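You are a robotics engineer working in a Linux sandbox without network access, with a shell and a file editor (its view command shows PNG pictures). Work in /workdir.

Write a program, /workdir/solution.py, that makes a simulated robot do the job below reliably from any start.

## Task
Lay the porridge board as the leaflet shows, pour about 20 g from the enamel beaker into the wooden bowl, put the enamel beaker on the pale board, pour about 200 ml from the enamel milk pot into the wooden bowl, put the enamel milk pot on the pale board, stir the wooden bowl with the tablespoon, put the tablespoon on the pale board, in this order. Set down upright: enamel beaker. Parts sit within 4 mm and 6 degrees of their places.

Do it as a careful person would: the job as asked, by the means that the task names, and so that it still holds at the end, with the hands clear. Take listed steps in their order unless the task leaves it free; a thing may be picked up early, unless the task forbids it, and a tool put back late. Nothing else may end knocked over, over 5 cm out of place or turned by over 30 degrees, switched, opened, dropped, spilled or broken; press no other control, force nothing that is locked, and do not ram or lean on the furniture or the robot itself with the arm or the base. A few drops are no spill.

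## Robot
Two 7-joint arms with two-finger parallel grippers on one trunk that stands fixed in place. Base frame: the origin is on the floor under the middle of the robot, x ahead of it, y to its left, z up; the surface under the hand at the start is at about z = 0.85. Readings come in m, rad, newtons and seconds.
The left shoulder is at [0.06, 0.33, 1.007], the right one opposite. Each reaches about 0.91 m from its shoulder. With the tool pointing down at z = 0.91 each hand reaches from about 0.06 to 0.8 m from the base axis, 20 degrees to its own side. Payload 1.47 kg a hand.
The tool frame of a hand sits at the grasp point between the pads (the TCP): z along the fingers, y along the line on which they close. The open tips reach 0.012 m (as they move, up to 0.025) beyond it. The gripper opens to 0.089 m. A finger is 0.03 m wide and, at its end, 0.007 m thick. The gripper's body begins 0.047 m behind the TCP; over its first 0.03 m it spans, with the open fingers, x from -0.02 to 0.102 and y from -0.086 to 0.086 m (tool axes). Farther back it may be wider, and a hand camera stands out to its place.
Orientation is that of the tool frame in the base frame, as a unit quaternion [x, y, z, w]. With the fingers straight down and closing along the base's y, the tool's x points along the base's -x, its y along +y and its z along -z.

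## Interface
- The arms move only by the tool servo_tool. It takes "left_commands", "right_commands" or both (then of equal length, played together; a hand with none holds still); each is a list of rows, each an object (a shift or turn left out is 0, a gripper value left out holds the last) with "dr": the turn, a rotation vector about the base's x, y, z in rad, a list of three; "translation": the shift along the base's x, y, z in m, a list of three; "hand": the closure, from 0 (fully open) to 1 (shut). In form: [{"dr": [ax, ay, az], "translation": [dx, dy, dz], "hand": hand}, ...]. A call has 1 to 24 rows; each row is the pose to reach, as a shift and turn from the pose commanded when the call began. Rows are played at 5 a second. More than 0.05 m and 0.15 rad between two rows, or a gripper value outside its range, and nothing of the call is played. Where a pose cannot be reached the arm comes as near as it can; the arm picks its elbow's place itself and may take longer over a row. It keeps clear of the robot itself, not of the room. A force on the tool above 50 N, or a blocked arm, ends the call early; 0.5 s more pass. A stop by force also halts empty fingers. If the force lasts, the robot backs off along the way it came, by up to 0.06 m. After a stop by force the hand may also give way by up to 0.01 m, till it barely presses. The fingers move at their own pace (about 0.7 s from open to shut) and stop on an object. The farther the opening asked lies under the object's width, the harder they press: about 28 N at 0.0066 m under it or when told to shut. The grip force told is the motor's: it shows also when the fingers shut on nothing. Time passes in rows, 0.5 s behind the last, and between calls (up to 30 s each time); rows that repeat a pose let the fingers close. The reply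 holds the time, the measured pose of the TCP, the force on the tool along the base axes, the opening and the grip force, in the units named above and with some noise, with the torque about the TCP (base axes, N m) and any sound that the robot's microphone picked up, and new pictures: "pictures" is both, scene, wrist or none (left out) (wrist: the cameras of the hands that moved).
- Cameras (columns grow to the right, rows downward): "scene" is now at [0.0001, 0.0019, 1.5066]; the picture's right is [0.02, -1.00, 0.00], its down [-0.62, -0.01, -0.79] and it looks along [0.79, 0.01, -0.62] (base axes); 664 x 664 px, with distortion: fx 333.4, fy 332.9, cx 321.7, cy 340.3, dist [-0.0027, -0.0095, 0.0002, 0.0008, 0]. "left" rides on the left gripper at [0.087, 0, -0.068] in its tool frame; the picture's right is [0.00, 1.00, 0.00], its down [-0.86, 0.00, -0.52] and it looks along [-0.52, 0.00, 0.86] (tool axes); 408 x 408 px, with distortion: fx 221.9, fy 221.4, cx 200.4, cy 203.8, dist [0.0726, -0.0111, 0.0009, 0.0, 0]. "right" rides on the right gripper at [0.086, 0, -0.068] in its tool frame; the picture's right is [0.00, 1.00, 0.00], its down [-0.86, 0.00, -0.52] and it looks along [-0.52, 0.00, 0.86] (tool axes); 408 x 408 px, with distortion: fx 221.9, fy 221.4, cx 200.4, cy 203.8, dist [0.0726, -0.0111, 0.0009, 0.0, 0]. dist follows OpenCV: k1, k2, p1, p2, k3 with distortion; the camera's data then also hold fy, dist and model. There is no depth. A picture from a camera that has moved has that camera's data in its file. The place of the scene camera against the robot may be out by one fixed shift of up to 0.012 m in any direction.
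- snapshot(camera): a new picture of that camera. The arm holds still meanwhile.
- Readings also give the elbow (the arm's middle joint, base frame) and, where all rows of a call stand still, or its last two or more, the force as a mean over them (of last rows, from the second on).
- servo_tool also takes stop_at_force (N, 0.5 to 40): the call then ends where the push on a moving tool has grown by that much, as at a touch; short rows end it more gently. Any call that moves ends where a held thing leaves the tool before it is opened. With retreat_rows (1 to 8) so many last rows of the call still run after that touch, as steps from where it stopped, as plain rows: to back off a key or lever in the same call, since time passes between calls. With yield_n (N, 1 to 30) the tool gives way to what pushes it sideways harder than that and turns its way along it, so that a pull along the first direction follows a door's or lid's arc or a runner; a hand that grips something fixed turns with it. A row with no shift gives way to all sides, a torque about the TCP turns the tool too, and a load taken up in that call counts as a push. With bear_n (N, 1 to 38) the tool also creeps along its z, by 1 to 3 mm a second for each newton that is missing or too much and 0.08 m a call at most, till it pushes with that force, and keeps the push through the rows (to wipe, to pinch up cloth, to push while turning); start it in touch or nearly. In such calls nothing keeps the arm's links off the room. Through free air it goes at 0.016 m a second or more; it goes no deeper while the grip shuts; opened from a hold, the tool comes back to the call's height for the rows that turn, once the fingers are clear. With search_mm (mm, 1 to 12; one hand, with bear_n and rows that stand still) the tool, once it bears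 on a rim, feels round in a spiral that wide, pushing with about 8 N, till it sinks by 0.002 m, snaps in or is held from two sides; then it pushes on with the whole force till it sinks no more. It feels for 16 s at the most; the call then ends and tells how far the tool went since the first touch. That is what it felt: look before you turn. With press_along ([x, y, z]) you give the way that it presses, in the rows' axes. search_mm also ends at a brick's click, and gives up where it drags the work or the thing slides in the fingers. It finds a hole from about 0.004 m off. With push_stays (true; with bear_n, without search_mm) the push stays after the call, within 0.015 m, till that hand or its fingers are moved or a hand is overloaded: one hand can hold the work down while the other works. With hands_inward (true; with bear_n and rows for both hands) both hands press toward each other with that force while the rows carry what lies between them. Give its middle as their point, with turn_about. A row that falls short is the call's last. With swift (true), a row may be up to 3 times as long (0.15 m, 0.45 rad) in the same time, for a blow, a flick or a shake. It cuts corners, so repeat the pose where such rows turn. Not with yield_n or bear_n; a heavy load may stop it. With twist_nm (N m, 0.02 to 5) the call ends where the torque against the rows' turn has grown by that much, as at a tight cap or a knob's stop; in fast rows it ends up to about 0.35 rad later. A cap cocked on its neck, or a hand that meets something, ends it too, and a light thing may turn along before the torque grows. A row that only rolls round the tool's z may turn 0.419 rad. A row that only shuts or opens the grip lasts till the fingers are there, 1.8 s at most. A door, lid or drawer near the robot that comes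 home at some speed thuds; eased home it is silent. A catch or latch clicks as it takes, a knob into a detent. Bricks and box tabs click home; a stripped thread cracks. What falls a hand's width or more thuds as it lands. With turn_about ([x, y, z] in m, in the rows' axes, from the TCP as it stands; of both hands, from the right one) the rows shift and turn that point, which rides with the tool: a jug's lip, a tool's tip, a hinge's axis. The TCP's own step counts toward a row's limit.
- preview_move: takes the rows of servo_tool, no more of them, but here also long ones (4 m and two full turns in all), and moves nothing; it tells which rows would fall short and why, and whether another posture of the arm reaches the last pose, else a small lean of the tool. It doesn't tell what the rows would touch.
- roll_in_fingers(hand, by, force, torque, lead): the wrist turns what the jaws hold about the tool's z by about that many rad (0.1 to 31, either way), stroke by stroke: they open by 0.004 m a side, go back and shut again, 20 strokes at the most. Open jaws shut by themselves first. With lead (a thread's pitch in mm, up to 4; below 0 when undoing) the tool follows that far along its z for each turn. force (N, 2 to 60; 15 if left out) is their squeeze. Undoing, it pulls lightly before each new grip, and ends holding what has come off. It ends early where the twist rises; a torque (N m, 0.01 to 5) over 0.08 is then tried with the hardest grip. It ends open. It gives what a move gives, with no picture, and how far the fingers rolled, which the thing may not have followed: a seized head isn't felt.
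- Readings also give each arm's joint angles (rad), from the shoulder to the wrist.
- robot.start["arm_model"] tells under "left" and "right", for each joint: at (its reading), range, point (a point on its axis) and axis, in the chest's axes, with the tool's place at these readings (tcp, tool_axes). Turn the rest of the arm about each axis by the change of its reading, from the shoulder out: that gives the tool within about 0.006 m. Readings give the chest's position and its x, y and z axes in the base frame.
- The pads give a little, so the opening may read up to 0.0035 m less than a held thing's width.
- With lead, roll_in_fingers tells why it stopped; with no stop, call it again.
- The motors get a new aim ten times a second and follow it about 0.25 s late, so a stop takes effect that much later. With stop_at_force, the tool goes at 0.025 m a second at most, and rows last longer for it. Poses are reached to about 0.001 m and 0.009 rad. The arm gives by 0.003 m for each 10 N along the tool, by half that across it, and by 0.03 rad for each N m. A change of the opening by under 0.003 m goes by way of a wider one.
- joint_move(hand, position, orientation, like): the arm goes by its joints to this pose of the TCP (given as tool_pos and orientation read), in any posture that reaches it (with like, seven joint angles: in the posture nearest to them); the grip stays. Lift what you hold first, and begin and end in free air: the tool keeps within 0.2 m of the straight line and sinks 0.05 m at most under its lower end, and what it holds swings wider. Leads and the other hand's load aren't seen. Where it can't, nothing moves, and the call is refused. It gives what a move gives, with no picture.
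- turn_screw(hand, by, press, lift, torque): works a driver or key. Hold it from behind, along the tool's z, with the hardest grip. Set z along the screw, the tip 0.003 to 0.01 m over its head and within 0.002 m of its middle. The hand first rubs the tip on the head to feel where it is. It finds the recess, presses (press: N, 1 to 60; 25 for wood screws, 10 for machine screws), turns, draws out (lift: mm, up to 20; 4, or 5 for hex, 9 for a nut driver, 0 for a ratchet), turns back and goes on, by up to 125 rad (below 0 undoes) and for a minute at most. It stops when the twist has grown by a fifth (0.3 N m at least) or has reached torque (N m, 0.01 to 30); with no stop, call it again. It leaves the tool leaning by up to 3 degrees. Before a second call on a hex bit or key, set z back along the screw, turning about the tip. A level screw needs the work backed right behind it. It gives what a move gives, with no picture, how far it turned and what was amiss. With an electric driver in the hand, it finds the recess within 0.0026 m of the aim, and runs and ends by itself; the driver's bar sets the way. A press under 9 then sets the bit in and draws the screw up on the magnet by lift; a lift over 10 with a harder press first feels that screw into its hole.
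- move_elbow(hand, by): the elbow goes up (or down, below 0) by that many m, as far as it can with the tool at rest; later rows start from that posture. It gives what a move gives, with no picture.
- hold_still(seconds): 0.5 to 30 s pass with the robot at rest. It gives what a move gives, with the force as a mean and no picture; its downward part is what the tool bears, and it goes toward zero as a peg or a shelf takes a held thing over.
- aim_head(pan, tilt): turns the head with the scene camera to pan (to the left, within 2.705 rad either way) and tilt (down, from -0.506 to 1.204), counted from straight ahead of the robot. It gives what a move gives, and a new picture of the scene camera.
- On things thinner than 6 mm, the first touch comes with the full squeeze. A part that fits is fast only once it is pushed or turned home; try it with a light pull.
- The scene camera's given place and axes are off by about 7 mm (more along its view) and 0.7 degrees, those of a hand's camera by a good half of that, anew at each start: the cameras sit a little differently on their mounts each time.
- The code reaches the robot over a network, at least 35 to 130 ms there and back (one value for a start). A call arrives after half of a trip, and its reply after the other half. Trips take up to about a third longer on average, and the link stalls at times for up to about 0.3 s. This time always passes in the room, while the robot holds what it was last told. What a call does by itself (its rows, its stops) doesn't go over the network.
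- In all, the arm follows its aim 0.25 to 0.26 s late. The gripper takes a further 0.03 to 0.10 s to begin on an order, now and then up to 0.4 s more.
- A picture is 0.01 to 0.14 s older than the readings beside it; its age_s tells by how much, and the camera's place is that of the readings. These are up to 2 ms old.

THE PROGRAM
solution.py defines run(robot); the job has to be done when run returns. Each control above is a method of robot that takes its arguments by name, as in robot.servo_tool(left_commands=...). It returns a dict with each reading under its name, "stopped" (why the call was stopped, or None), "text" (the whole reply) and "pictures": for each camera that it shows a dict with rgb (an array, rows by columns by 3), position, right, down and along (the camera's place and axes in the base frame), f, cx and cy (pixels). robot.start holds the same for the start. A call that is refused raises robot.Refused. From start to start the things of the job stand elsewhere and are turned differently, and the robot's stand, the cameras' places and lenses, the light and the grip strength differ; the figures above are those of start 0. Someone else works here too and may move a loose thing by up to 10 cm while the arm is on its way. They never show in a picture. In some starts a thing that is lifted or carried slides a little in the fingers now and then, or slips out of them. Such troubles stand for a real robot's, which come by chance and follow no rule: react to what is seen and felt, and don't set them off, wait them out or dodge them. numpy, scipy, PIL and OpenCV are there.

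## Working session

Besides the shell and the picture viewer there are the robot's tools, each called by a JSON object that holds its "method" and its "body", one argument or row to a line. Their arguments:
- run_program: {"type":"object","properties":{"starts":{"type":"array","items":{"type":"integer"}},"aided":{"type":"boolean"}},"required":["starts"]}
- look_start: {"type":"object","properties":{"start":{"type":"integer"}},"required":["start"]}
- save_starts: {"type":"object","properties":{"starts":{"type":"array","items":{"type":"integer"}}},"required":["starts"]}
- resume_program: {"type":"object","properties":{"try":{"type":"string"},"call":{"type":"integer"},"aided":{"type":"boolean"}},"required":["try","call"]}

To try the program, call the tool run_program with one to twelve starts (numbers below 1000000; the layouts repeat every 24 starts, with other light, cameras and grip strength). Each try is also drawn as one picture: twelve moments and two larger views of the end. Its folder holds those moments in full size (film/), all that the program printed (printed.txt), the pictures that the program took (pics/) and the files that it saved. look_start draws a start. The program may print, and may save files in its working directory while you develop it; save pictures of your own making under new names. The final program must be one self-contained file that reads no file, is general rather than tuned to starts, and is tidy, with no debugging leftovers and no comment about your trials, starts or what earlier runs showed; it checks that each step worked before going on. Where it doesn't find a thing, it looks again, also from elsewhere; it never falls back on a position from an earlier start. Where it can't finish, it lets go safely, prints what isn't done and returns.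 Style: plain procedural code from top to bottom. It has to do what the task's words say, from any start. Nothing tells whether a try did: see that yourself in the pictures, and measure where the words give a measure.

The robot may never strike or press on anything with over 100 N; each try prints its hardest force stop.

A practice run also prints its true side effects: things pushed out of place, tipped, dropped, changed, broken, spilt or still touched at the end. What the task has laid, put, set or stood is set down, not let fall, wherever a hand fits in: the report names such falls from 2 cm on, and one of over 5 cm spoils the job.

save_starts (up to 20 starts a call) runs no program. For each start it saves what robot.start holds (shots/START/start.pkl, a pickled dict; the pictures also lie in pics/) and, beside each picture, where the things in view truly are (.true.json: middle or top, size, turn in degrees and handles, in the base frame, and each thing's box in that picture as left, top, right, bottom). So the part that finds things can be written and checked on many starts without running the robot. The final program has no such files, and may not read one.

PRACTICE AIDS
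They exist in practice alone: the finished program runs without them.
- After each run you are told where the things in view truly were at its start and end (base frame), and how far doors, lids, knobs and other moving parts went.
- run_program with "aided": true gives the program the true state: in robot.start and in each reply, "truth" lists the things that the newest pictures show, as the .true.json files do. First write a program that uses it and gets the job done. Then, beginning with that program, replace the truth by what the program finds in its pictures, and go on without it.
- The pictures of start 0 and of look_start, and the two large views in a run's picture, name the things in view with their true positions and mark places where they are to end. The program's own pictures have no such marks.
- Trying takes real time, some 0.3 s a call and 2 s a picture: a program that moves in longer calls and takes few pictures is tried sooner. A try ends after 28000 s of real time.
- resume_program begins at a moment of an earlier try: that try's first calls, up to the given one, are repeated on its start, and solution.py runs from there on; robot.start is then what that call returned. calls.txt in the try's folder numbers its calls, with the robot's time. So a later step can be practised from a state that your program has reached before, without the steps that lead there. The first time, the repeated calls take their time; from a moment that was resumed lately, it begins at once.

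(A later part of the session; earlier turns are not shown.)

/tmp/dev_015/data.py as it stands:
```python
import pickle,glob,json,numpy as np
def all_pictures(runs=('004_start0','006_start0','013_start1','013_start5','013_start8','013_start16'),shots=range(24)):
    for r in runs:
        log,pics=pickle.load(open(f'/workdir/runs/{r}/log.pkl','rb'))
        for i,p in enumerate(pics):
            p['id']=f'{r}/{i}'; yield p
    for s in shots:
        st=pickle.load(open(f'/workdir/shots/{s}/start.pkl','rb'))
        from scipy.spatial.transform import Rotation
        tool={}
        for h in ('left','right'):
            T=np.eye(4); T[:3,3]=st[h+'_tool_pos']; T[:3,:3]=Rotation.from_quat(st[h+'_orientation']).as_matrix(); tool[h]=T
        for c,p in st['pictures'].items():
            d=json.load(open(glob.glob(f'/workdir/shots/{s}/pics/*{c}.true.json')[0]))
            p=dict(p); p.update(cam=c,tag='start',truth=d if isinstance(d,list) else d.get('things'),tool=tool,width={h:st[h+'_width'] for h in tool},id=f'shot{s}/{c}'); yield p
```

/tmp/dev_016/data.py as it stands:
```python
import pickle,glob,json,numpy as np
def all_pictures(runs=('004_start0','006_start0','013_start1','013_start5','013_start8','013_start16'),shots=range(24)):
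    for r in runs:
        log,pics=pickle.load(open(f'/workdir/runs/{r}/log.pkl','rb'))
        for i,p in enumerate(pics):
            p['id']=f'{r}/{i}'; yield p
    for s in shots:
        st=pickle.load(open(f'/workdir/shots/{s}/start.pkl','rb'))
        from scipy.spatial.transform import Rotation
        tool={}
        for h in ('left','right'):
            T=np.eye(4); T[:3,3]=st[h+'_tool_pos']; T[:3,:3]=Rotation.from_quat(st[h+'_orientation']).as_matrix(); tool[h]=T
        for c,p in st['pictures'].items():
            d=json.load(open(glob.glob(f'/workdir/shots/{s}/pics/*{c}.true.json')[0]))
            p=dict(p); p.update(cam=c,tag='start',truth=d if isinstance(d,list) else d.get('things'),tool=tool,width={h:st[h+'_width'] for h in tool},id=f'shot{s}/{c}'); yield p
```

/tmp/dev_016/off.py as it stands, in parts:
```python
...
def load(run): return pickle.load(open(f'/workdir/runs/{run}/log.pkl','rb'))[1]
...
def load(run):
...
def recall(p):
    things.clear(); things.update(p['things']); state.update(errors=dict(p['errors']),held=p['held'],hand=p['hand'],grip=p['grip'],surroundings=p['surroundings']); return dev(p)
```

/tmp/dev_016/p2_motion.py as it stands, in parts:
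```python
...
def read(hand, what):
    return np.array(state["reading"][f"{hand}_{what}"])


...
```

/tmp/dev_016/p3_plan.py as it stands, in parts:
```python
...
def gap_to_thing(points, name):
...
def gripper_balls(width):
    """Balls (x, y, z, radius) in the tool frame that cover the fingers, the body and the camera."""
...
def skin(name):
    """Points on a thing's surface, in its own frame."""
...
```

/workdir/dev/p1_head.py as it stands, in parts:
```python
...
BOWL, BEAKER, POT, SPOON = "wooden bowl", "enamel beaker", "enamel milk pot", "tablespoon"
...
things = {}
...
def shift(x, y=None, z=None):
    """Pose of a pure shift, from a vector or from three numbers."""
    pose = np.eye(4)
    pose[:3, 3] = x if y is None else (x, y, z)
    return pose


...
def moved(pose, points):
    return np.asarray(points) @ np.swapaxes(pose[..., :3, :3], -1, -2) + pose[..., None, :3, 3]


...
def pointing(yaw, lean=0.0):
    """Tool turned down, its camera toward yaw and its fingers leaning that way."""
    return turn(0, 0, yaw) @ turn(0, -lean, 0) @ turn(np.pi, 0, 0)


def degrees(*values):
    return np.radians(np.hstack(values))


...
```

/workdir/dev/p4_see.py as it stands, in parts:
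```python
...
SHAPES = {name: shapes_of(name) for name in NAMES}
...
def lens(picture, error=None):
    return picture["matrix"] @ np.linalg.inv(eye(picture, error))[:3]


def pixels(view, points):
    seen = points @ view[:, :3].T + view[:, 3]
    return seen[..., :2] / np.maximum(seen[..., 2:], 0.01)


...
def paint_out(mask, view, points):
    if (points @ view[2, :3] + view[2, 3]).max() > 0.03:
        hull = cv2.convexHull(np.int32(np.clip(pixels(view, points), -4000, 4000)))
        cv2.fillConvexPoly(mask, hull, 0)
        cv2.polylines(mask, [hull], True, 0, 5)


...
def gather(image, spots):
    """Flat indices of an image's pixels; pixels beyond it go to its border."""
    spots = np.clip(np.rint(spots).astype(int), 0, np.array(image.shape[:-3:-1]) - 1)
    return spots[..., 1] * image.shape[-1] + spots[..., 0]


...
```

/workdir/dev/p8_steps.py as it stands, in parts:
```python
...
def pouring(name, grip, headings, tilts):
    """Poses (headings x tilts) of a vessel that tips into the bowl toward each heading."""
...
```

```bash
cd /workdir; cat > /tmp/f1.py <<'E'
import pickle,sys,re,numpy as np
from scipy.spatial.transform import Rotation as R
np.set_printoptions(precision=1,suppress=True,linewidth=200)
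for run in sys.argv[1:]:
    L,P=pickle.load(open(f'/workdir/runs/{run}/log.pkl','rb'))
    txt=open(f'/workdir/runs/{run}/printed.txt').read()
    lots=re.findall(r'lot at ([\d.]+) seen ([\d.]+)',txt)
    out=[]
    for p in P:
        if 'floor_pattern' in p['tag']:
            t=[t for t in p['truth'] if t['name']=='enamel beaker']
            if t:
                T=p['tool']['left']; c=(np.linalg.inv(T)@np.r_[t[0]['centre'],1])[:3]; G=p['grip']; e=(G@[0,0,.0425,1])[:3]
                out.append((t[0]['tilt'],1000*(c-e)))
    print(run,'lean %.0f'%np.degrees(np.arccos(-G[2,2])) if 0 else '', 'G',np.round(1000*G[:3,3]),np.round(G[:3,2],2)*10,'n',len(lots), re.findall(r'flakes poured.*',txt))
    print('   tilt',' '.join('%d'%o[0] for o in out[::2]))
    print('   off ',' '.join('%d,%d'%(o[1][0],o[1][2]) for o in out[::2]))
    print('   lots',' '.join('%.0f:%.1f'%(float(a),float(b)) for a,b in lots[::1][:45]))
E
python3 /tmp/f1.py 017_start{2,3,4,6,7,8,9,11,12,13,14,15}
```

```text
017_start2  G [-51.  -0.  41.] [ 8.3 -0.  -5.6] n 32 ['flakes poured [106.9562  19.9637   1.0615] [0.587  0.945  0.1085]']
   tilt 81 81 81 81 81 81 81 81 81 81 81 81 80 81 80 80 80 80 80 77 77
   off  3,3 2,3 2,3 3,3 3,3 2,3 3,3 3,2 3,3 3,3 4,3 3,3 3,3 3,3 4,3 3,3 3,3 3,3 4,3 5,5 6,5
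   lots 102:0.0 103:0.2 103:0.1 104:0.0 106:3.4 105:0.2 106:1.0 106:1.4 106:1.7 105:0.1 105:0.2 106:0.2 107:0.5 107:0.2 108:0.1 108:0.4 110:1.4 110:1.9 109:1.4 109:0.3 110:0.6 110:0.1 110:0.2 111:0.1 111:0.0 112:0.4 112:0.4 113:1.1 113:0.5 113:0.1 114:0.0 114:0.7
017_start3  G [-58.  -0.  47.] [ 8.1  0.  -5.8] n 52 []
   tilt 84 84 84 79 79 78 79 78 78 78 77 77 77 77 76 76 76 76 75 72 66 66 62 58 53 43 42
   off  16,-6 16,-6 17,-5 20,-4 20,-5 20,-4 19,-4 20,-4 20,-4 20,-4 21,-3 20,-4 21,-3 21,-3 21,-3 21,-3 22,-4 21,-3 22,-2 23,-2 26,-1 27,-1 28,0 31,0 35,-1 41,0 41,0
   lots 99:1.7 98:1.0 98:0.7 98:0.7 98:0.1 99:0.1 100:0.2 100:0.0 101:0.0 101:0.1 102:0.1 102:0.1 103:0.2 104:0.2 104:0.4 105:0.0 106:0.0 106:0.1 107:0.0 107:0.0 108:0.0 108:0.0 109:0.0 110:0.5 110:1.1 110:0.3 110:0.1 111:0.3 112:0.3 112:0.6 112:0.1 113:0.0 113:0.0 114:0.0 114:0.2 115:0.2 116:0.0 116:0.0 117:0.0 118:0.0 118:0.0 119:0.0 119:0.1 120:0.0 120:0.1
017_start4  G [-51.   0.  41.] [ 8.3  0.  -5.6] n 42 ['flakes poured [105.3293  19.6281   0.9496] [0.5854 0.9418 0.1021]']
   tilt 85 84 84 84 84 84 84 84 83 83 83 83 83 83 83 83 82 82 81 81 80 79 79
   off  0,0 0,1 1,1 1,1 0,1 0,1 1,1 0,1 1,2 1,1 1,2 1,2 1,1 1,1 2,1 1,2 1,2 1,2 3,3 2,3 3,3 3,3 3,3
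   lots 99:0.2 100:0.1 100:0.1 101:0.2 101:0.4 102:0.5 103:0.1 103:0.4 104:0.7 104:0.3 104:0.5 105:0.0 106:1.8 105:0.8 105:0.0 106:0.8 106:0.6 106:1.0 106:0.1 106:0.9 106:1.0 106:0.2 107:0.1 108:0.4 108:0.3 109:0.4 110:1.5 110:0.6 110:0.1 110:1.6 110:1.4 109:0.8 109:0.1 110:0.0 110:0.2 111:0.5 111:0.2 111:0.1 111:0.0 112:0.1 112:1.4 112:0.1
017_start6  G [-51.   0.  41.] [ 8.3  0.  -5.6] n 32 ['flakes poured [106.0654  19.8413   1.1517] [0.5853 0.9393 0.1105]']
   tilt 76 75 75 74 73 73 73 72 71 71 71 70 70 70 69 69 69 69 68 69 68 67 68 67 67 67 67 66 66 66 66 64
   off  5,5 5,5 6,6 7,6 6,6 7,6 7,6 8,7 7,8 9,7 8,7 8,8 9,8 9,8 9,7 9,8 9,8 9,8 9,8 10,8 10,8 11,8 11,9 11,8 11,8 11,9 11,9 11,10 11,9 11,9 12,9 14,9
   lots 99:0.1 104:0.0 115:0.1 115:0.0 117:0.0 119:0.3 119:0.0 121:0.1 122:3.3 121:1.1 121:1.0 121:0.5 121:0.3 122:0.0 123:0.8 123:0.4 124:0.0 124:0.1 125:0.0 125:0.8 125:0.4 126:0.3 126:0.4 127:0.5 128:1.1 128:0.5 128:1.8 127:0.3 128:1.3 128:0.6 128:0.2 128:0.5
017_start7  G [-51.  -0.  41.] [ 8.3  0.  -5.6] n 17 []
   tilt 78 78 78 78 72 72 72 71 70 70 69 68 66 64 56 40 40
   off  5,4 4,5 4,4 4,4 7,6 7,6 8,7 8,7 9,8 10,8 9,8 10,9 11,9 13,10 17,11 30,13 30,14
   lots 99:0.1 101:0.1 102:0.0 103:0.1 104:0.0 105:0.1 106:0.2 109:0.0 110:0.0 111:0.0 112:0.0 112:0.0 113:0.1 114:0.0 116:0.1 117:0.0 118:0.1
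017_start8  G [-51.  -0.  41.] [ 8.3  0.  -5.6] n 43 ['flakes poured [104.9944  19.823    1.0332] [0.5867 0.9349 0.1028]']
   tilt 80 80 80 80 80 79 79 79 78 78 78 78 77 77 77 77 77 77 76 76 77 76 76 76 76 76 76
   off  2,4 2,4 3,3 3,4 3,4 3,4 2,4 3,5 4,5 2,5 3,5 3,5 3,5 3,5 4,5 4,5 4,5 4,6 4,6 4,5 4,5 4,5 5,5 4,6 5,6 5,6 4,6
   lots 100:0.1 101:0.0 104:0.1 105:0.2 106:0.1 107:0.7 107:0.1 107:0.0 108:0.0 109:0.0 110:0.3 110:1.4 110:0.4 111:0.1 112:0.6 112:1.0 112:1.7 111:0.1 112:0.0 112:0.6 112:0.1 113:0.1 113:0.1 114:0.6 114:1.0 114:0.2 114:0.5 114:0.1 115:0.2 116:1.2 116:0.1 116:0.7 116:0.1 117:1.7 116:0.3 117:0.0 117:0.2 118:1.3 118:0.1 119:0.2 119:0.6 119:0.7 119:1.8
017_start9  G [-51.   0.  41.] [ 8.3  0.  -5.6] n 18 []
   tilt 83 83 83 82 81 80 78 75 74 66 65 64 62 61 60 53 49 39 39 39
   off  2,1 2,2 2,2 3,2 3,3 3,3 5,5 6,4 8,6 13,9 13,9 14,10 15,10 16,10 16,10 21,11 24,12 33,13 33,13 33,12
   lots 99:0.1 100:0.2 101:0.0 103:0.1 105:0.2 106:0.0 106:0.1 107:0.1 108:0.0 109:0.1 109:0.0 111:0.0 115:0.0 116:0.0 118:0.7 118:0.4 120:0.0 121:0.0
017_start11  G [-51.   0.  41.] [ 8.3  0.  -5.6] n 15 []
   tilt 80 80 79 79 77 76 76 75 74 73 73 63 63 63 59 38
   off  2,4 2,4 1,4 1,4 3,5 3,5 4,6 4,6 6,6 6,7 6,7 11,11 12,11 12,11 14,12 30,15
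   lots 99:0.0 100:0.1 103:0.0 104:0.0 104:0.0 106:0.0 107:0.0 107:0.0 109:0.0 109:0.0 113:0.0 114:0.0 115:0.0 115:0.0 116:0.2
017_start12  G [-51.  -0.  41.] [ 8.3  0.  -5.6] n 14 []
   tilt 78 77 76 75 75 75 74 74 73 73 73 72 68 40
   off  3,3 3,3 4,4 4,4 5,4 4,4 5,5 5,5 5,5 5,5 5,5 6,5 8,7 29,13
   lots 100:0.0 103:0.0 103:0.1 104:0.1 104:0.0 107:0.1 108:0.0 109:0.0 110:0.0 112:0.1 112:0.2 113:0.1 113:0.0 114:0.7
017_start13  G [-51.  -0.  41.] [ 8.3  0.  -5.6] n 55 ['flakes poured [105.9688  19.5787   0.9433] [0.5861 0.9358 0.1011]']
   tilt 81 81 81 81 81 81 81 80 80 80 80 80 80 80 79 79 80 80 79 78 78 78 75 73 73 73 72 72 72 71
   off  2,2 2,2 3,2 3,2 2,2 3,2 2,3 3,2 2,3 3,3 4,2 4,2 4,3 4,3 3,4 3,3 4,2 4,3 4,3 4,3 4,3 3,4 7,5 7,5 6,6 7,5 8,5 7,6 9,6 9,7
   lots 99:0.1 100:0.0 100:0.1 102:0.1 103:0.2 103:0.1 104:0.2 105:1.0 105:0.4 106:0.0 106:1.2 106:0.6 106:2.0 106:0.5 106:0.1 107:1.3 107:0.5 107:0.0 108:0.8 108:0.4 108:0.1 109:0.6 109:0.6 109:0.3 110:0.3 110:0.2 111:0.8 111:0.0 112:0.3 112:0.0 113:1.1 113:1.2 113:0.8 113:0.5 113:0.1 113:0.6 113:0.5 113:0.3 114:0.8 114:0.7 114:0.2 114:0.2 114:0.0 115:0.1 116:0.1
017_start14  G [-51.   0.  41.] [ 8.3  0.  -5.6] n 6 []
   tilt 57 55 32 12
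   off  16,12 17,13 38,15 54,8
   lots 99:0.0 100:0.0 100:0.0 101:0.3 101:2.2 101:0.0
017_start15  G [-51.  -0.  41.] [ 8.3  0.  -5.6] n 73 ['flakes poured [105.7899  13.7734   0.8027] [0.5849 1.6625 0.1256]']
   tilt 81 81 80 80 80 80 80 79 79 79 78 78 78 78 77 76 75 75 74 74 74 73 72 71 64 63 62 62 62 61 62 62 61 61 61 61 61
   off  3,3 3,3 3,3 2,3 3,3 2,4 2,3 3,3 4,4 4,4 4,4 4,5 4,4 5,4 4,5 4,4 5,6 6,6 6,6 7,6 6,7 7,6 7,6 8,8 12,10 14,10 14,11 12,10 13,10 14,10 14,10 13,10 14,11 14,10 15,10 14,10 14,10
   lots 99:0.1 100:0.0 100:0.2 101:0.0 101:0.0 102:0.1 103:0.0 103:0.2 104:0.1 104:0.2 105:0.0 106:0.3 106:0.1 107:1.4 107:0.1 107:0.0 108:0.5 108:0.8 108:0.0 109:0.1 109:1.2 109:0.8 109:0.3 110:0.2 110:0.1 111:0.3 112:0.1 112:0.1 113:0.0 113:0.2 114:0.5 114:0.1 115:0.3 115:0.8 115:0.6 115:0.4 116:0.2 116:0.5 116:0.6 116:0.5 117:0.6 117:0.1 118:0.4 118:0.1 119:0.1
```

```bash
cd /workdir; cat > /tmp/sm.py <<'E'
import sys,re
for run in sys.argv[1:]:
    out=[]
    for l in open(f'/workdir/runs/{run}/printed.txt'):
        m=re.match(r'\[(\d+) (\d+)\|\d+\]\s+(.*)',l)
        if not m:
            if l.startswith(('Stopped','Traceback','While')) or 'Error' in l: out.append('!!'+l.strip()[:70])
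            continue
        n,t,s=m.groups(); s=s.replace('enamel ','').replace('wooden ','').replace('porridge ','').replace(' jar','').replace('milk pot','pot').replace('raspberry','rasp').replace('hazelnut','haz').replace('tablespoon','spoon')
        f=lambda x:[float(v) for v in re.findall(r'-?\d+\.?\d*(?:e-?\d+)?',x)]
        if s.startswith('STEP'): out.append('|'+n)
        elif s.startswith('calibrated'): out.append('cal'+s.split()[1])
        elif s.startswith('grasped'): out.append('G'+s.split()[1][:3]+'%.1f'%(1000*f(s)[0]))
        elif s.startswith('lowered'): out.append('L%.1f'%(1000*f(s)[0])+('' if 'True' in s else '(no touch)'))
        elif s.startswith('in place?'):
            v=f(s); w=s.split()[2]; R={'bowl':(-.04,0),'rasp':(.092,.042),'haz':(.092,-.042)}.get(w)
            out.append(('ok' if 'True' in s else 'NO')+('%.1f'%(1000*((v[0]-R[0])**2+(v[1]-R[1])**2)**.5) if R else ''))
        elif s.startswith('hold'):
            v=f(s)
            if v[2]>max(v[3]+(0.15 if 'pot' in s else .07),.4): out.append('SLID%.0f/%.0f@%s'%(v[0],1000*v[1],n))
        elif s.startswith('width') and 'tilt' in s:
            v=f(s); e=sum(x*x for x in v[1:4])**.5
            if e>6 or abs(v[-1]-v[-2])>6: out.append('err%.0f/%.0f@%s'%(e,v[-1]-v[-2],n))
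        elif s.startswith('located') and 'err' in s:
            v=f(s); e=sum(x*x for x in v[:3])**.5
            if e>4: out.append('loc%s%.0f@%s'%(s.split()[1][:3],e,n))
        elif s.startswith('recover'): out.append('REC@'+n+'('+s[12:50]+')')
        elif s.startswith('moved:'): out.append('mv'+s.split()[1][:3]+'@'+n)
        elif s.startswith('felt'): out.append('felt')
        elif s.startswith('milk at'): out.append('M%.0f:%.0f'%(f(s)[0],f(s)[2]))
        elif s.startswith('flakes poured'): out.append('F%.1f'%f(s)[1])
        elif s.startswith('dipped'): out.append('dip%.0f'%(1000*f(s)[0]))
        elif s.startswith('move ended') and 'as was asked' not in s: out.append('END@'+n+'('+s[11:50]+')')
        elif s.startswith('stopped') and 'as was asked' in s: out.append('t')
        elif s.startswith('preview'): out.append('pv')
        elif s.startswith('no way'): out.append('nw')
        elif s.startswith('refused'): out.append('REFUSED@'+n)
    s=' '.join(out).replace('t L','L'); s=re.sub(r'(nw ){2,}',lambda m:'nw*%d '%(len(m.group(0))//3),s)
    print(run[4:],s)
E
python3 /tmp/sm.py 017_start{2,3,4,6,7,8,9,11,12,13,14,15} | sed 's/END@[0-9]*(left stopped in row[^)]*)/END/g; s/!!Stopped.*//' | cut -c1-620
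```

```text
start2 cal0.91 cal0.95 |32 Gbow7.3 L-0.5 ok1.2 |65 Gras47.8 L0.5 ok0.2 |100 nw Ghaz47.1 L0.6 ok1.3 |135 Gbea54.9 F20.0 err9/12@324 |324 err9/13@327 L1.6 ok |335 Gbow6.8 L-0.7 ok2.6 |379 Gpot9.6 M83:11 M84:4 |421 L0.4 ok |432 Gspo16.3 L-0.2 Gspo17.0 dip0 |496 L-0.2 ok ok2.7
start3 cal0.9 cal0.93 |32 Gbow7.1 L0.7 ok1.7 |65 Gras48.1 L0.5 ok1.6 |102 Ghaz47.2 L8.4 felt ok0.6 |138 Gbea54.5 SLID2/9@160 err14/0@160 err16/5@163 END: the ) REC@348(beaker could not be carried all the wa) 
start4 cal0.95 cal0.96 |32 Gbow7.6 L0.2 ok0.6 |65 Gras47.3 L6.4 felt END@95(left None 0.009134359807273673 [ 0.173 ) ok1.1 |103 Ghaz47.8 L7.3 felt ok1.3 |145 ok1.2 Gbea54.4 F19.6 err6/9@363 |363 err6/10@366 L2.0 ok |374 Gbow7.2 L0.6 ok1.7 |418 nw*3 Gpot7.7 L-0.7 END@457(left None 0.016913806490767555 [-0.232 ) pv pv pv pv pv pv pv pv Gpot7.7 M83:25 M87:6 |493 L-0.1 ok |504 Gspo16.0 dip0 |540 L-0.9 ok ok1.5
start6 cal0.91 cal0.93 |32 Gbow7.4 L-0.1 ok0.7 |65 nw Gras47.9 L7.4 felt END@95(left None 0.009119338586682442 [ 0.88  ) ok1.5 |101 Ghaz48.0 L0.9 ok0.9 |136 ok1.2 Gbea53.8 F19.8 err17/25@402 |402 SLID-9/1@405 err21/16@405 err20/33@408 L-4.4 
start7 cal0.92 cal0.95 |32 Gbow7.2 L-1.1 ok1.6 |72 Gras48.0 L6.5 felt ok1.2 |110 Ghaz48.0 L0.2 ok1.4 |147 ok1.6 Gbea54.8 END: the) REC@301(beaker could not be carried all the wa) 
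start8 cal0.94 cal0.95 |32 Gbow7.5 L2.5 ok0.8 |65 nw Gras47.8 L7.2 felt END@97(left None 0.011421975350557457 [ 0.791 ) ok1.4 |103 nw Ghaz47.2 L-0.8 Ghaz47.9 L0.3 ok1.0 |181 Gbea54.8 F19.8 err10/15@404 |404 err10/15@407 L3.0 ok |415 Gbow6.8 L0.2 ok0.9 |459 Gpot9.6 M83:16 M85:1 |501 L0.5 ok |512 Gspo16.1 L0.4 Gspo16.9 dip0 |576 L-1.7 ok ok0.8
start9 cal0.88 cal0.88 |32 Gbow7.3 L0.2 ok1.0 |65 Gras48.1 L0.7 ok0.7 |100 Ghaz47.2 L1.5 ok0.2 |135 Gbea54.7 END: the ) REC@303(beaker could not be carried all the wa) 
start11 cal0.95 cal0.97 |32 Gbow7.9 L0.9 ok1.7 |65 Gras48.0 L-0.2 ok0.4 |100 Ghaz47.6 L-1.1 ok0.9 |143 Gbea55.5 END: the ) REC@283(beaker could not be carried all the wa) 
start12 cal0.95 cal0.96 |32 Gbow6.8 L0.1 ok1.4 |65 Gras47.6 L1.9 ok0.9 |100 nw Ghaz48.0 L-0.0 ok1.3 |135 Gbea54.9 END: the ) REC@264(beaker could not be carried all the wa) 
start13 cal0.96 cal0.98 |32 Gbow6.9 L-0.1 ok1.6 |65 Gras47.6 L6.6 felt ok1.3 |101 Ghaz48.2 L-0.8 ok0.8 |136 Gbea54.7 F19.6 err11/16@385 |385 SLID-3/2@388 err13/14@388 err13/20@391 L-2.2 ok |399 Gbow6.7 L-0.3 ok2.1 |443 Gpot9.7 mvpal@464 M83:17 M86:3 |485 L0.0 ok |496 Gspo13.4 L-0.6 END@533(left None 0.014761526078562664 [-0.492 ) Gspo16.1 dip0 |563 L-0.4 ok ok2.2
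start14 cal0.86 cal0.94 |32 Gbow7.5 L1.7 ok2.4 |65 Gras47.5 L-1.0 ok1.0 |102 Ghaz47.4 SLID-4/0@126 L5.4 felt ok1.1 |138 Gbea54.8 END: the ) REC@207(beaker could not be carried all the wa) 
start15 cal0.94 cal0.96 |32 Gbow7.2 L0.5 ok0.9 |65 Gras47.7 L1.0 ok1.3 |100 Ghaz48.0 L7.7 felt END@130(left None 0.009277009724706745 [ 0.595 ) ok1.1 |136 ok1.1 ok1.2 Gbea54.8 F13.8 
```

```bash
cd /workdir; grep -h -B1 -A3 "^\[457 .*move ended" runs/017_start4/printed.txt | cut -c1-330; grep -h "preview" runs/017_start4/printed.txt | cut -c1-260 | head -2;  grep -h -B1 -A1 "^\[533 .*move ended" runs/017_start13/printed.txt | cut -c1-330; python3 - <<'E'
import pickle,numpy as np
from scipy.spatial.transform import Rotation as R
np.set_printoptions(precision=4,suppress=True)
L,P=pickle.load(open('/workdir/runs/017_start8/log.pkl','rb'))
for n,c,r in L:
    if 92<=n<=98: print(n,c,r['time'],np.array(r['left_tool_pos']),R.from_quat(r['left_orientation']).as_rotvec(),r['left_width'],r['left_wrist_force'])
E
grep -h "felt" runs/017_start{8,15}/printed.txt | cut -c1-300
```

```text
[456 2213|3964] chose left None cost 2.96 room 0.081 arm 0.137 margin 0.20 jerk 0.01 reach 0.192 own 0.26 of 5
[457 2214|3965] move ended left None 0.016913806490767555 [-0.232 -1.436 -1.114  2.918 -0.012  1.473 -1.555] ["left hand out of reach, approached as far as the arm can: row 1 (row 1: the arm would meet the robot's body; short by 0.01 m and 0.07 rad)"]
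[457 2214|3966] chose left None cost 2.21 room 0.096 arm 0.150 margin 0.28 jerk 0.12 reach 0.270 own 0.30 of 36
[459 2218|3973]    preview left hand would fall short: row 16 (row 16: the arm would meet the robot's body; short by 0.005 m and 0.035 rad; no clear posture reaches the last pose from here; it does with the tool turned by [-0.2
[459 2218|3973] chose left None cost 3.71 room 0.084 arm 0.114 margin 0.20 jerk 0.17 reach 0.196 own 0.21 of 9
[459 2218|3973]    preview left hand would fall short: row 16 (row 16: the arm would meet the robot's body; short by 0.005 m and 0.035 rad; no clear posture reaches the last pose from here; it does with the tool turned by [-0.2
[461 2222|3990]    preview left hand would fall short: row 1 (row 1: the arm would meet the robot's body; short by 0.005 m and 0.052 rad; another posture of the arm reaches the last pose)
[532 2439|4783] chose left None cost 3.06 room 0.093 arm 0.131 margin 0.16 jerk 0.01 reach 0.182 own 0.18 of 8
[533 2441|4785] move ended left None 0.014761526078562664 [-0.492 -1.485 -0.752  2.958  0.026  1.489 -1.415] ["left hand out of reach, approached as far as the arm can: row 1 (row 1: the arm would meet the robot's body; short by 0.007 m and 0.07 rad)"]
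[533 2441|4786] chose left None cost 2.26 room 0.118 arm 0.159 margin 0.26 jerk 0.11 reach 0.288 own 0.22 of 36
92 servo_tool 168.7 [ 0.5608 -0.0509  0.9154] [-2.5168 -1.4994 -0.4462] 0.0478 [0.2, 0.8, -1.4]
93 servo_tool 169.4 [ 0.5613 -0.0506  0.9141] [-2.524  -1.4912 -0.4465] 0.0478 [0.3, 0.2, -1.2]
94 servo_tool 170.9 [ 0.5615 -0.0507  0.9077] [-2.524  -1.4912 -0.4465] 0.0478 [-0.4, -0.8, -1.3]
95 servo_tool 188.5 [ 0.5612 -0.0504  0.9015] [-2.5456 -1.4742 -0.4476] 0.0478 [3.4, -4.3, 4.5]
96 servo_tool 190.0 [ 0.5613 -0.0505  0.9015] [-2.5442 -1.4734 -0.4444] 0.0665 [0.6, 0.4, -0.1]
97 servo_tool 191.8 [ 0.5515 -0.0597  0.9955] [-2.5242 -1.4866 -0.4341] 0.0665 [-0.6, 0.7, -0.3]
98 servo_tool 195.6 [0.4771 0.0166 1.0097] [ 2.5938 -0.8665  0.9924] 0.0888 [-0.5, 0.0, 0.1]
[95 188|465] felt time: 188.5
[128 232|550] felt time: 231.5
```

```bash
cd /workdir; cat > /tmp/t4.py <<'E'
exec(open('/workdir/dev/off.py').read())
P=load('017_start4'); F=[p for p in P if 'floor_pattern' in p['tag']]
ims=[F[i]['rgb'] for i in (0,12,len(F)-1)]
q=recall(F[0]); cam=np.linalg.inv(F[0]['tool']['left'])@q['pose']
grid=np.dstack([*np.mgrid[-50:51,-50:51]/1000,np.full((101,101),0.012)]); disc=np.linalg.norm(grid[...,:2],axis=2)<0.047
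for h,back in ((0.062,0.006),(0.042,0.008)):
  for lean in (56,66,74):
    grip=np.linalg.inv(shift(0,0,h)@pointing(0,np.radians(lean))@shift(0,0,-back))
    out=[]
    for tilt in (76,82,88,100,112):
        B=pouring(BEAKER,grip,[0.],[tilt])[0,0]; T=B@np.linalg.inv(grip)
        q['pose']=T@cam; sp=pixels(lens(q)@things[BOWL],grid); m=q['inside'].copy(); paint_out(m,lens(q),moved(B,SHAPES[BEAKER][0]))
        vis=m.ravel()[gather(m,sp)]>0
        balls=gripper_balls(0.05); g=(gap_to_thing(moved(T,balls[:,:3]),BOWL)-balls[:,3]).min(); g2=gap_to_thing(moved(B,skin(BEAKER)),BOWL).min()
        lip=moved(B,[(0.0283,0,0.0845)])[0]-things[BOWL][:3,3]
        out.append('%d: vis %.2f gap %.0f/%.0f lipz %.0f'%(tilt,vis[disc].mean(),1000*g,1000*g2,1000*lip[2]))
    print(h,lean,' | '.join(out))
cv2.imwrite('/tmp/m0.png',np.hstack(ims)[...,::-1])
E
python3 /tmp/t4.py
```

```text
0.062 56 76: vis 1.00 gap 53/24 lipz 103 | 82: vis 1.00 gap 52/25 lipz 96 | 88: vis 1.00 gap 42/26 lipz 88 | 100: vis 0.95 gap 25/41 lipz 86 | 112: vis 0.63 gap 24/70 lipz 103
0.062 66 76: vis 1.00 gap 51/24 lipz 103 | 82: vis 1.00 gap 50/25 lipz 96 | 88: vis 1.00 gap 49/26 lipz 88 | 100: vis 1.00 gap 43/41 lipz 86 | 112: vis 0.97 gap 28/58 lipz 86
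0.062 74 76: vis 1.00 gap 50/24 lipz 103 | 82: vis 1.00 gap 49/25 lipz 96 | 88: vis 1.00 gap 47/26 lipz 88 | 100: vis 1.00 gap 54/41 lipz 86 | 112: vis 1.00 gap 41/58 lipz 86
0.042 56 76: vis 0.93 gap 44/24 lipz 103 | 82: vis 0.88 gap 43/25 lipz 96 | 88: vis 0.84 gap 42/26 lipz 88 | 100: vis 0.71 gap 25/41 lipz 86 | 112: vis 0.40 gap 18/64 lipz 94
0.042 66 76: vis 1.00 gap 43/24 lipz 103 | 82: vis 1.00 gap 43/25 lipz 96 | 88: vis 0.98 gap 43/26 lipz 88 | 100: vis 0.87 gap 44/41 lipz 86 | 112: vis 0.72 gap 29/58 lipz 86
0.042 74 76: vis 0.96 gap 42/24 lipz 103 | 82: vis 0.99 gap 41/25 lipz 96 | 88: vis 1.00 gap 41/26 lipz 88 | 100: vis 0.98 gap 51/41 lipz 86 | 112: vis 0.87 gap 44/58 lipz 86
```

View /tmp/m0.png

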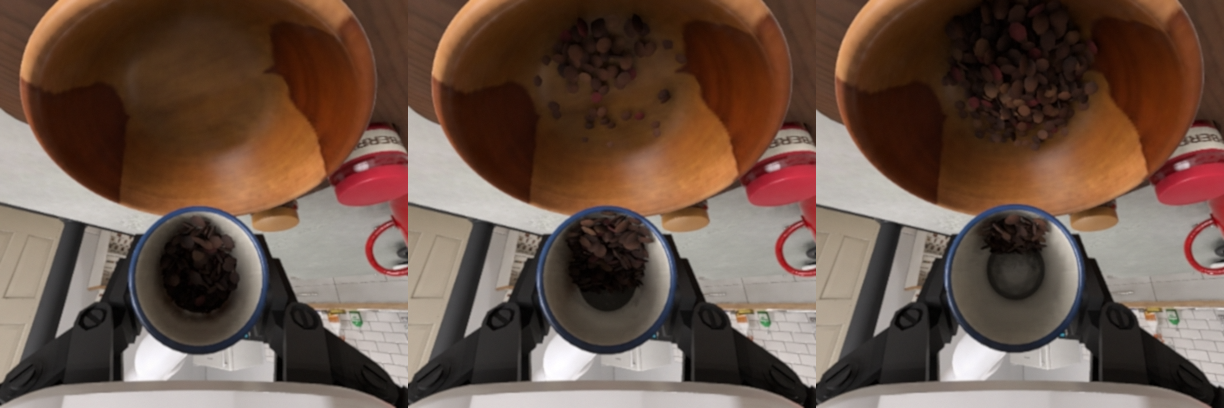

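```bash
cd /workdir; ls dev; wc -l dev/*.py; cat dev/build.sh
```

```text
base.py
build.sh
data.py
dbg.py
e1.py
e2.py
e3.py
e4.py
e5.py
e6.py
e7.py
e8.py
mock.py
off.py
p1_head.py
p2_motion.py
p3_plan.py
p4_see.py
p5_find.py
p6_look.py
p7_handle.py
p8_steps.py
sheet.py
vis.py
x_dump.py
x_milk.py
x_nopour.py
    84 dev/base.py
    15 dev/data.py
    64 dev/dbg.py
    34 dev/e1.py
    30 dev/e2.py
    46 dev/e3.py
    82 dev/e4.py
    18 dev/e5.py
    30 dev/e6.py
    31 dev/e7.py
    27 dev/e8.py
    70 dev/mock.py
    55 dev/off.py
   133 dev/p1_head.py
   111 dev/p2_motion.py
   187 dev/p3_plan.py
   380 dev/p4_see.py
   176 dev/p5_find.py
   163 dev/p6_look.py
   315 dev/p7_handle.py
   332 dev/p8_steps.py
    16 dev/sheet.py
    92 dev/vis.py
    35 dev/x_dump.py
    35 dev/x_milk.py
     7 dev/x_nopour.py
  2568 total
#!/bin/bash
# build.sh [extra files]: development build
cd /workdir/dev; cat p1_head.py p2_motion.py p3_plan.py p4_see.py p5_find.py p6_look.py p7_handle.py p8_steps.py dbg.py "$@" > ../solution.py; python3 -m py_compile ../solution.py && echo built
```

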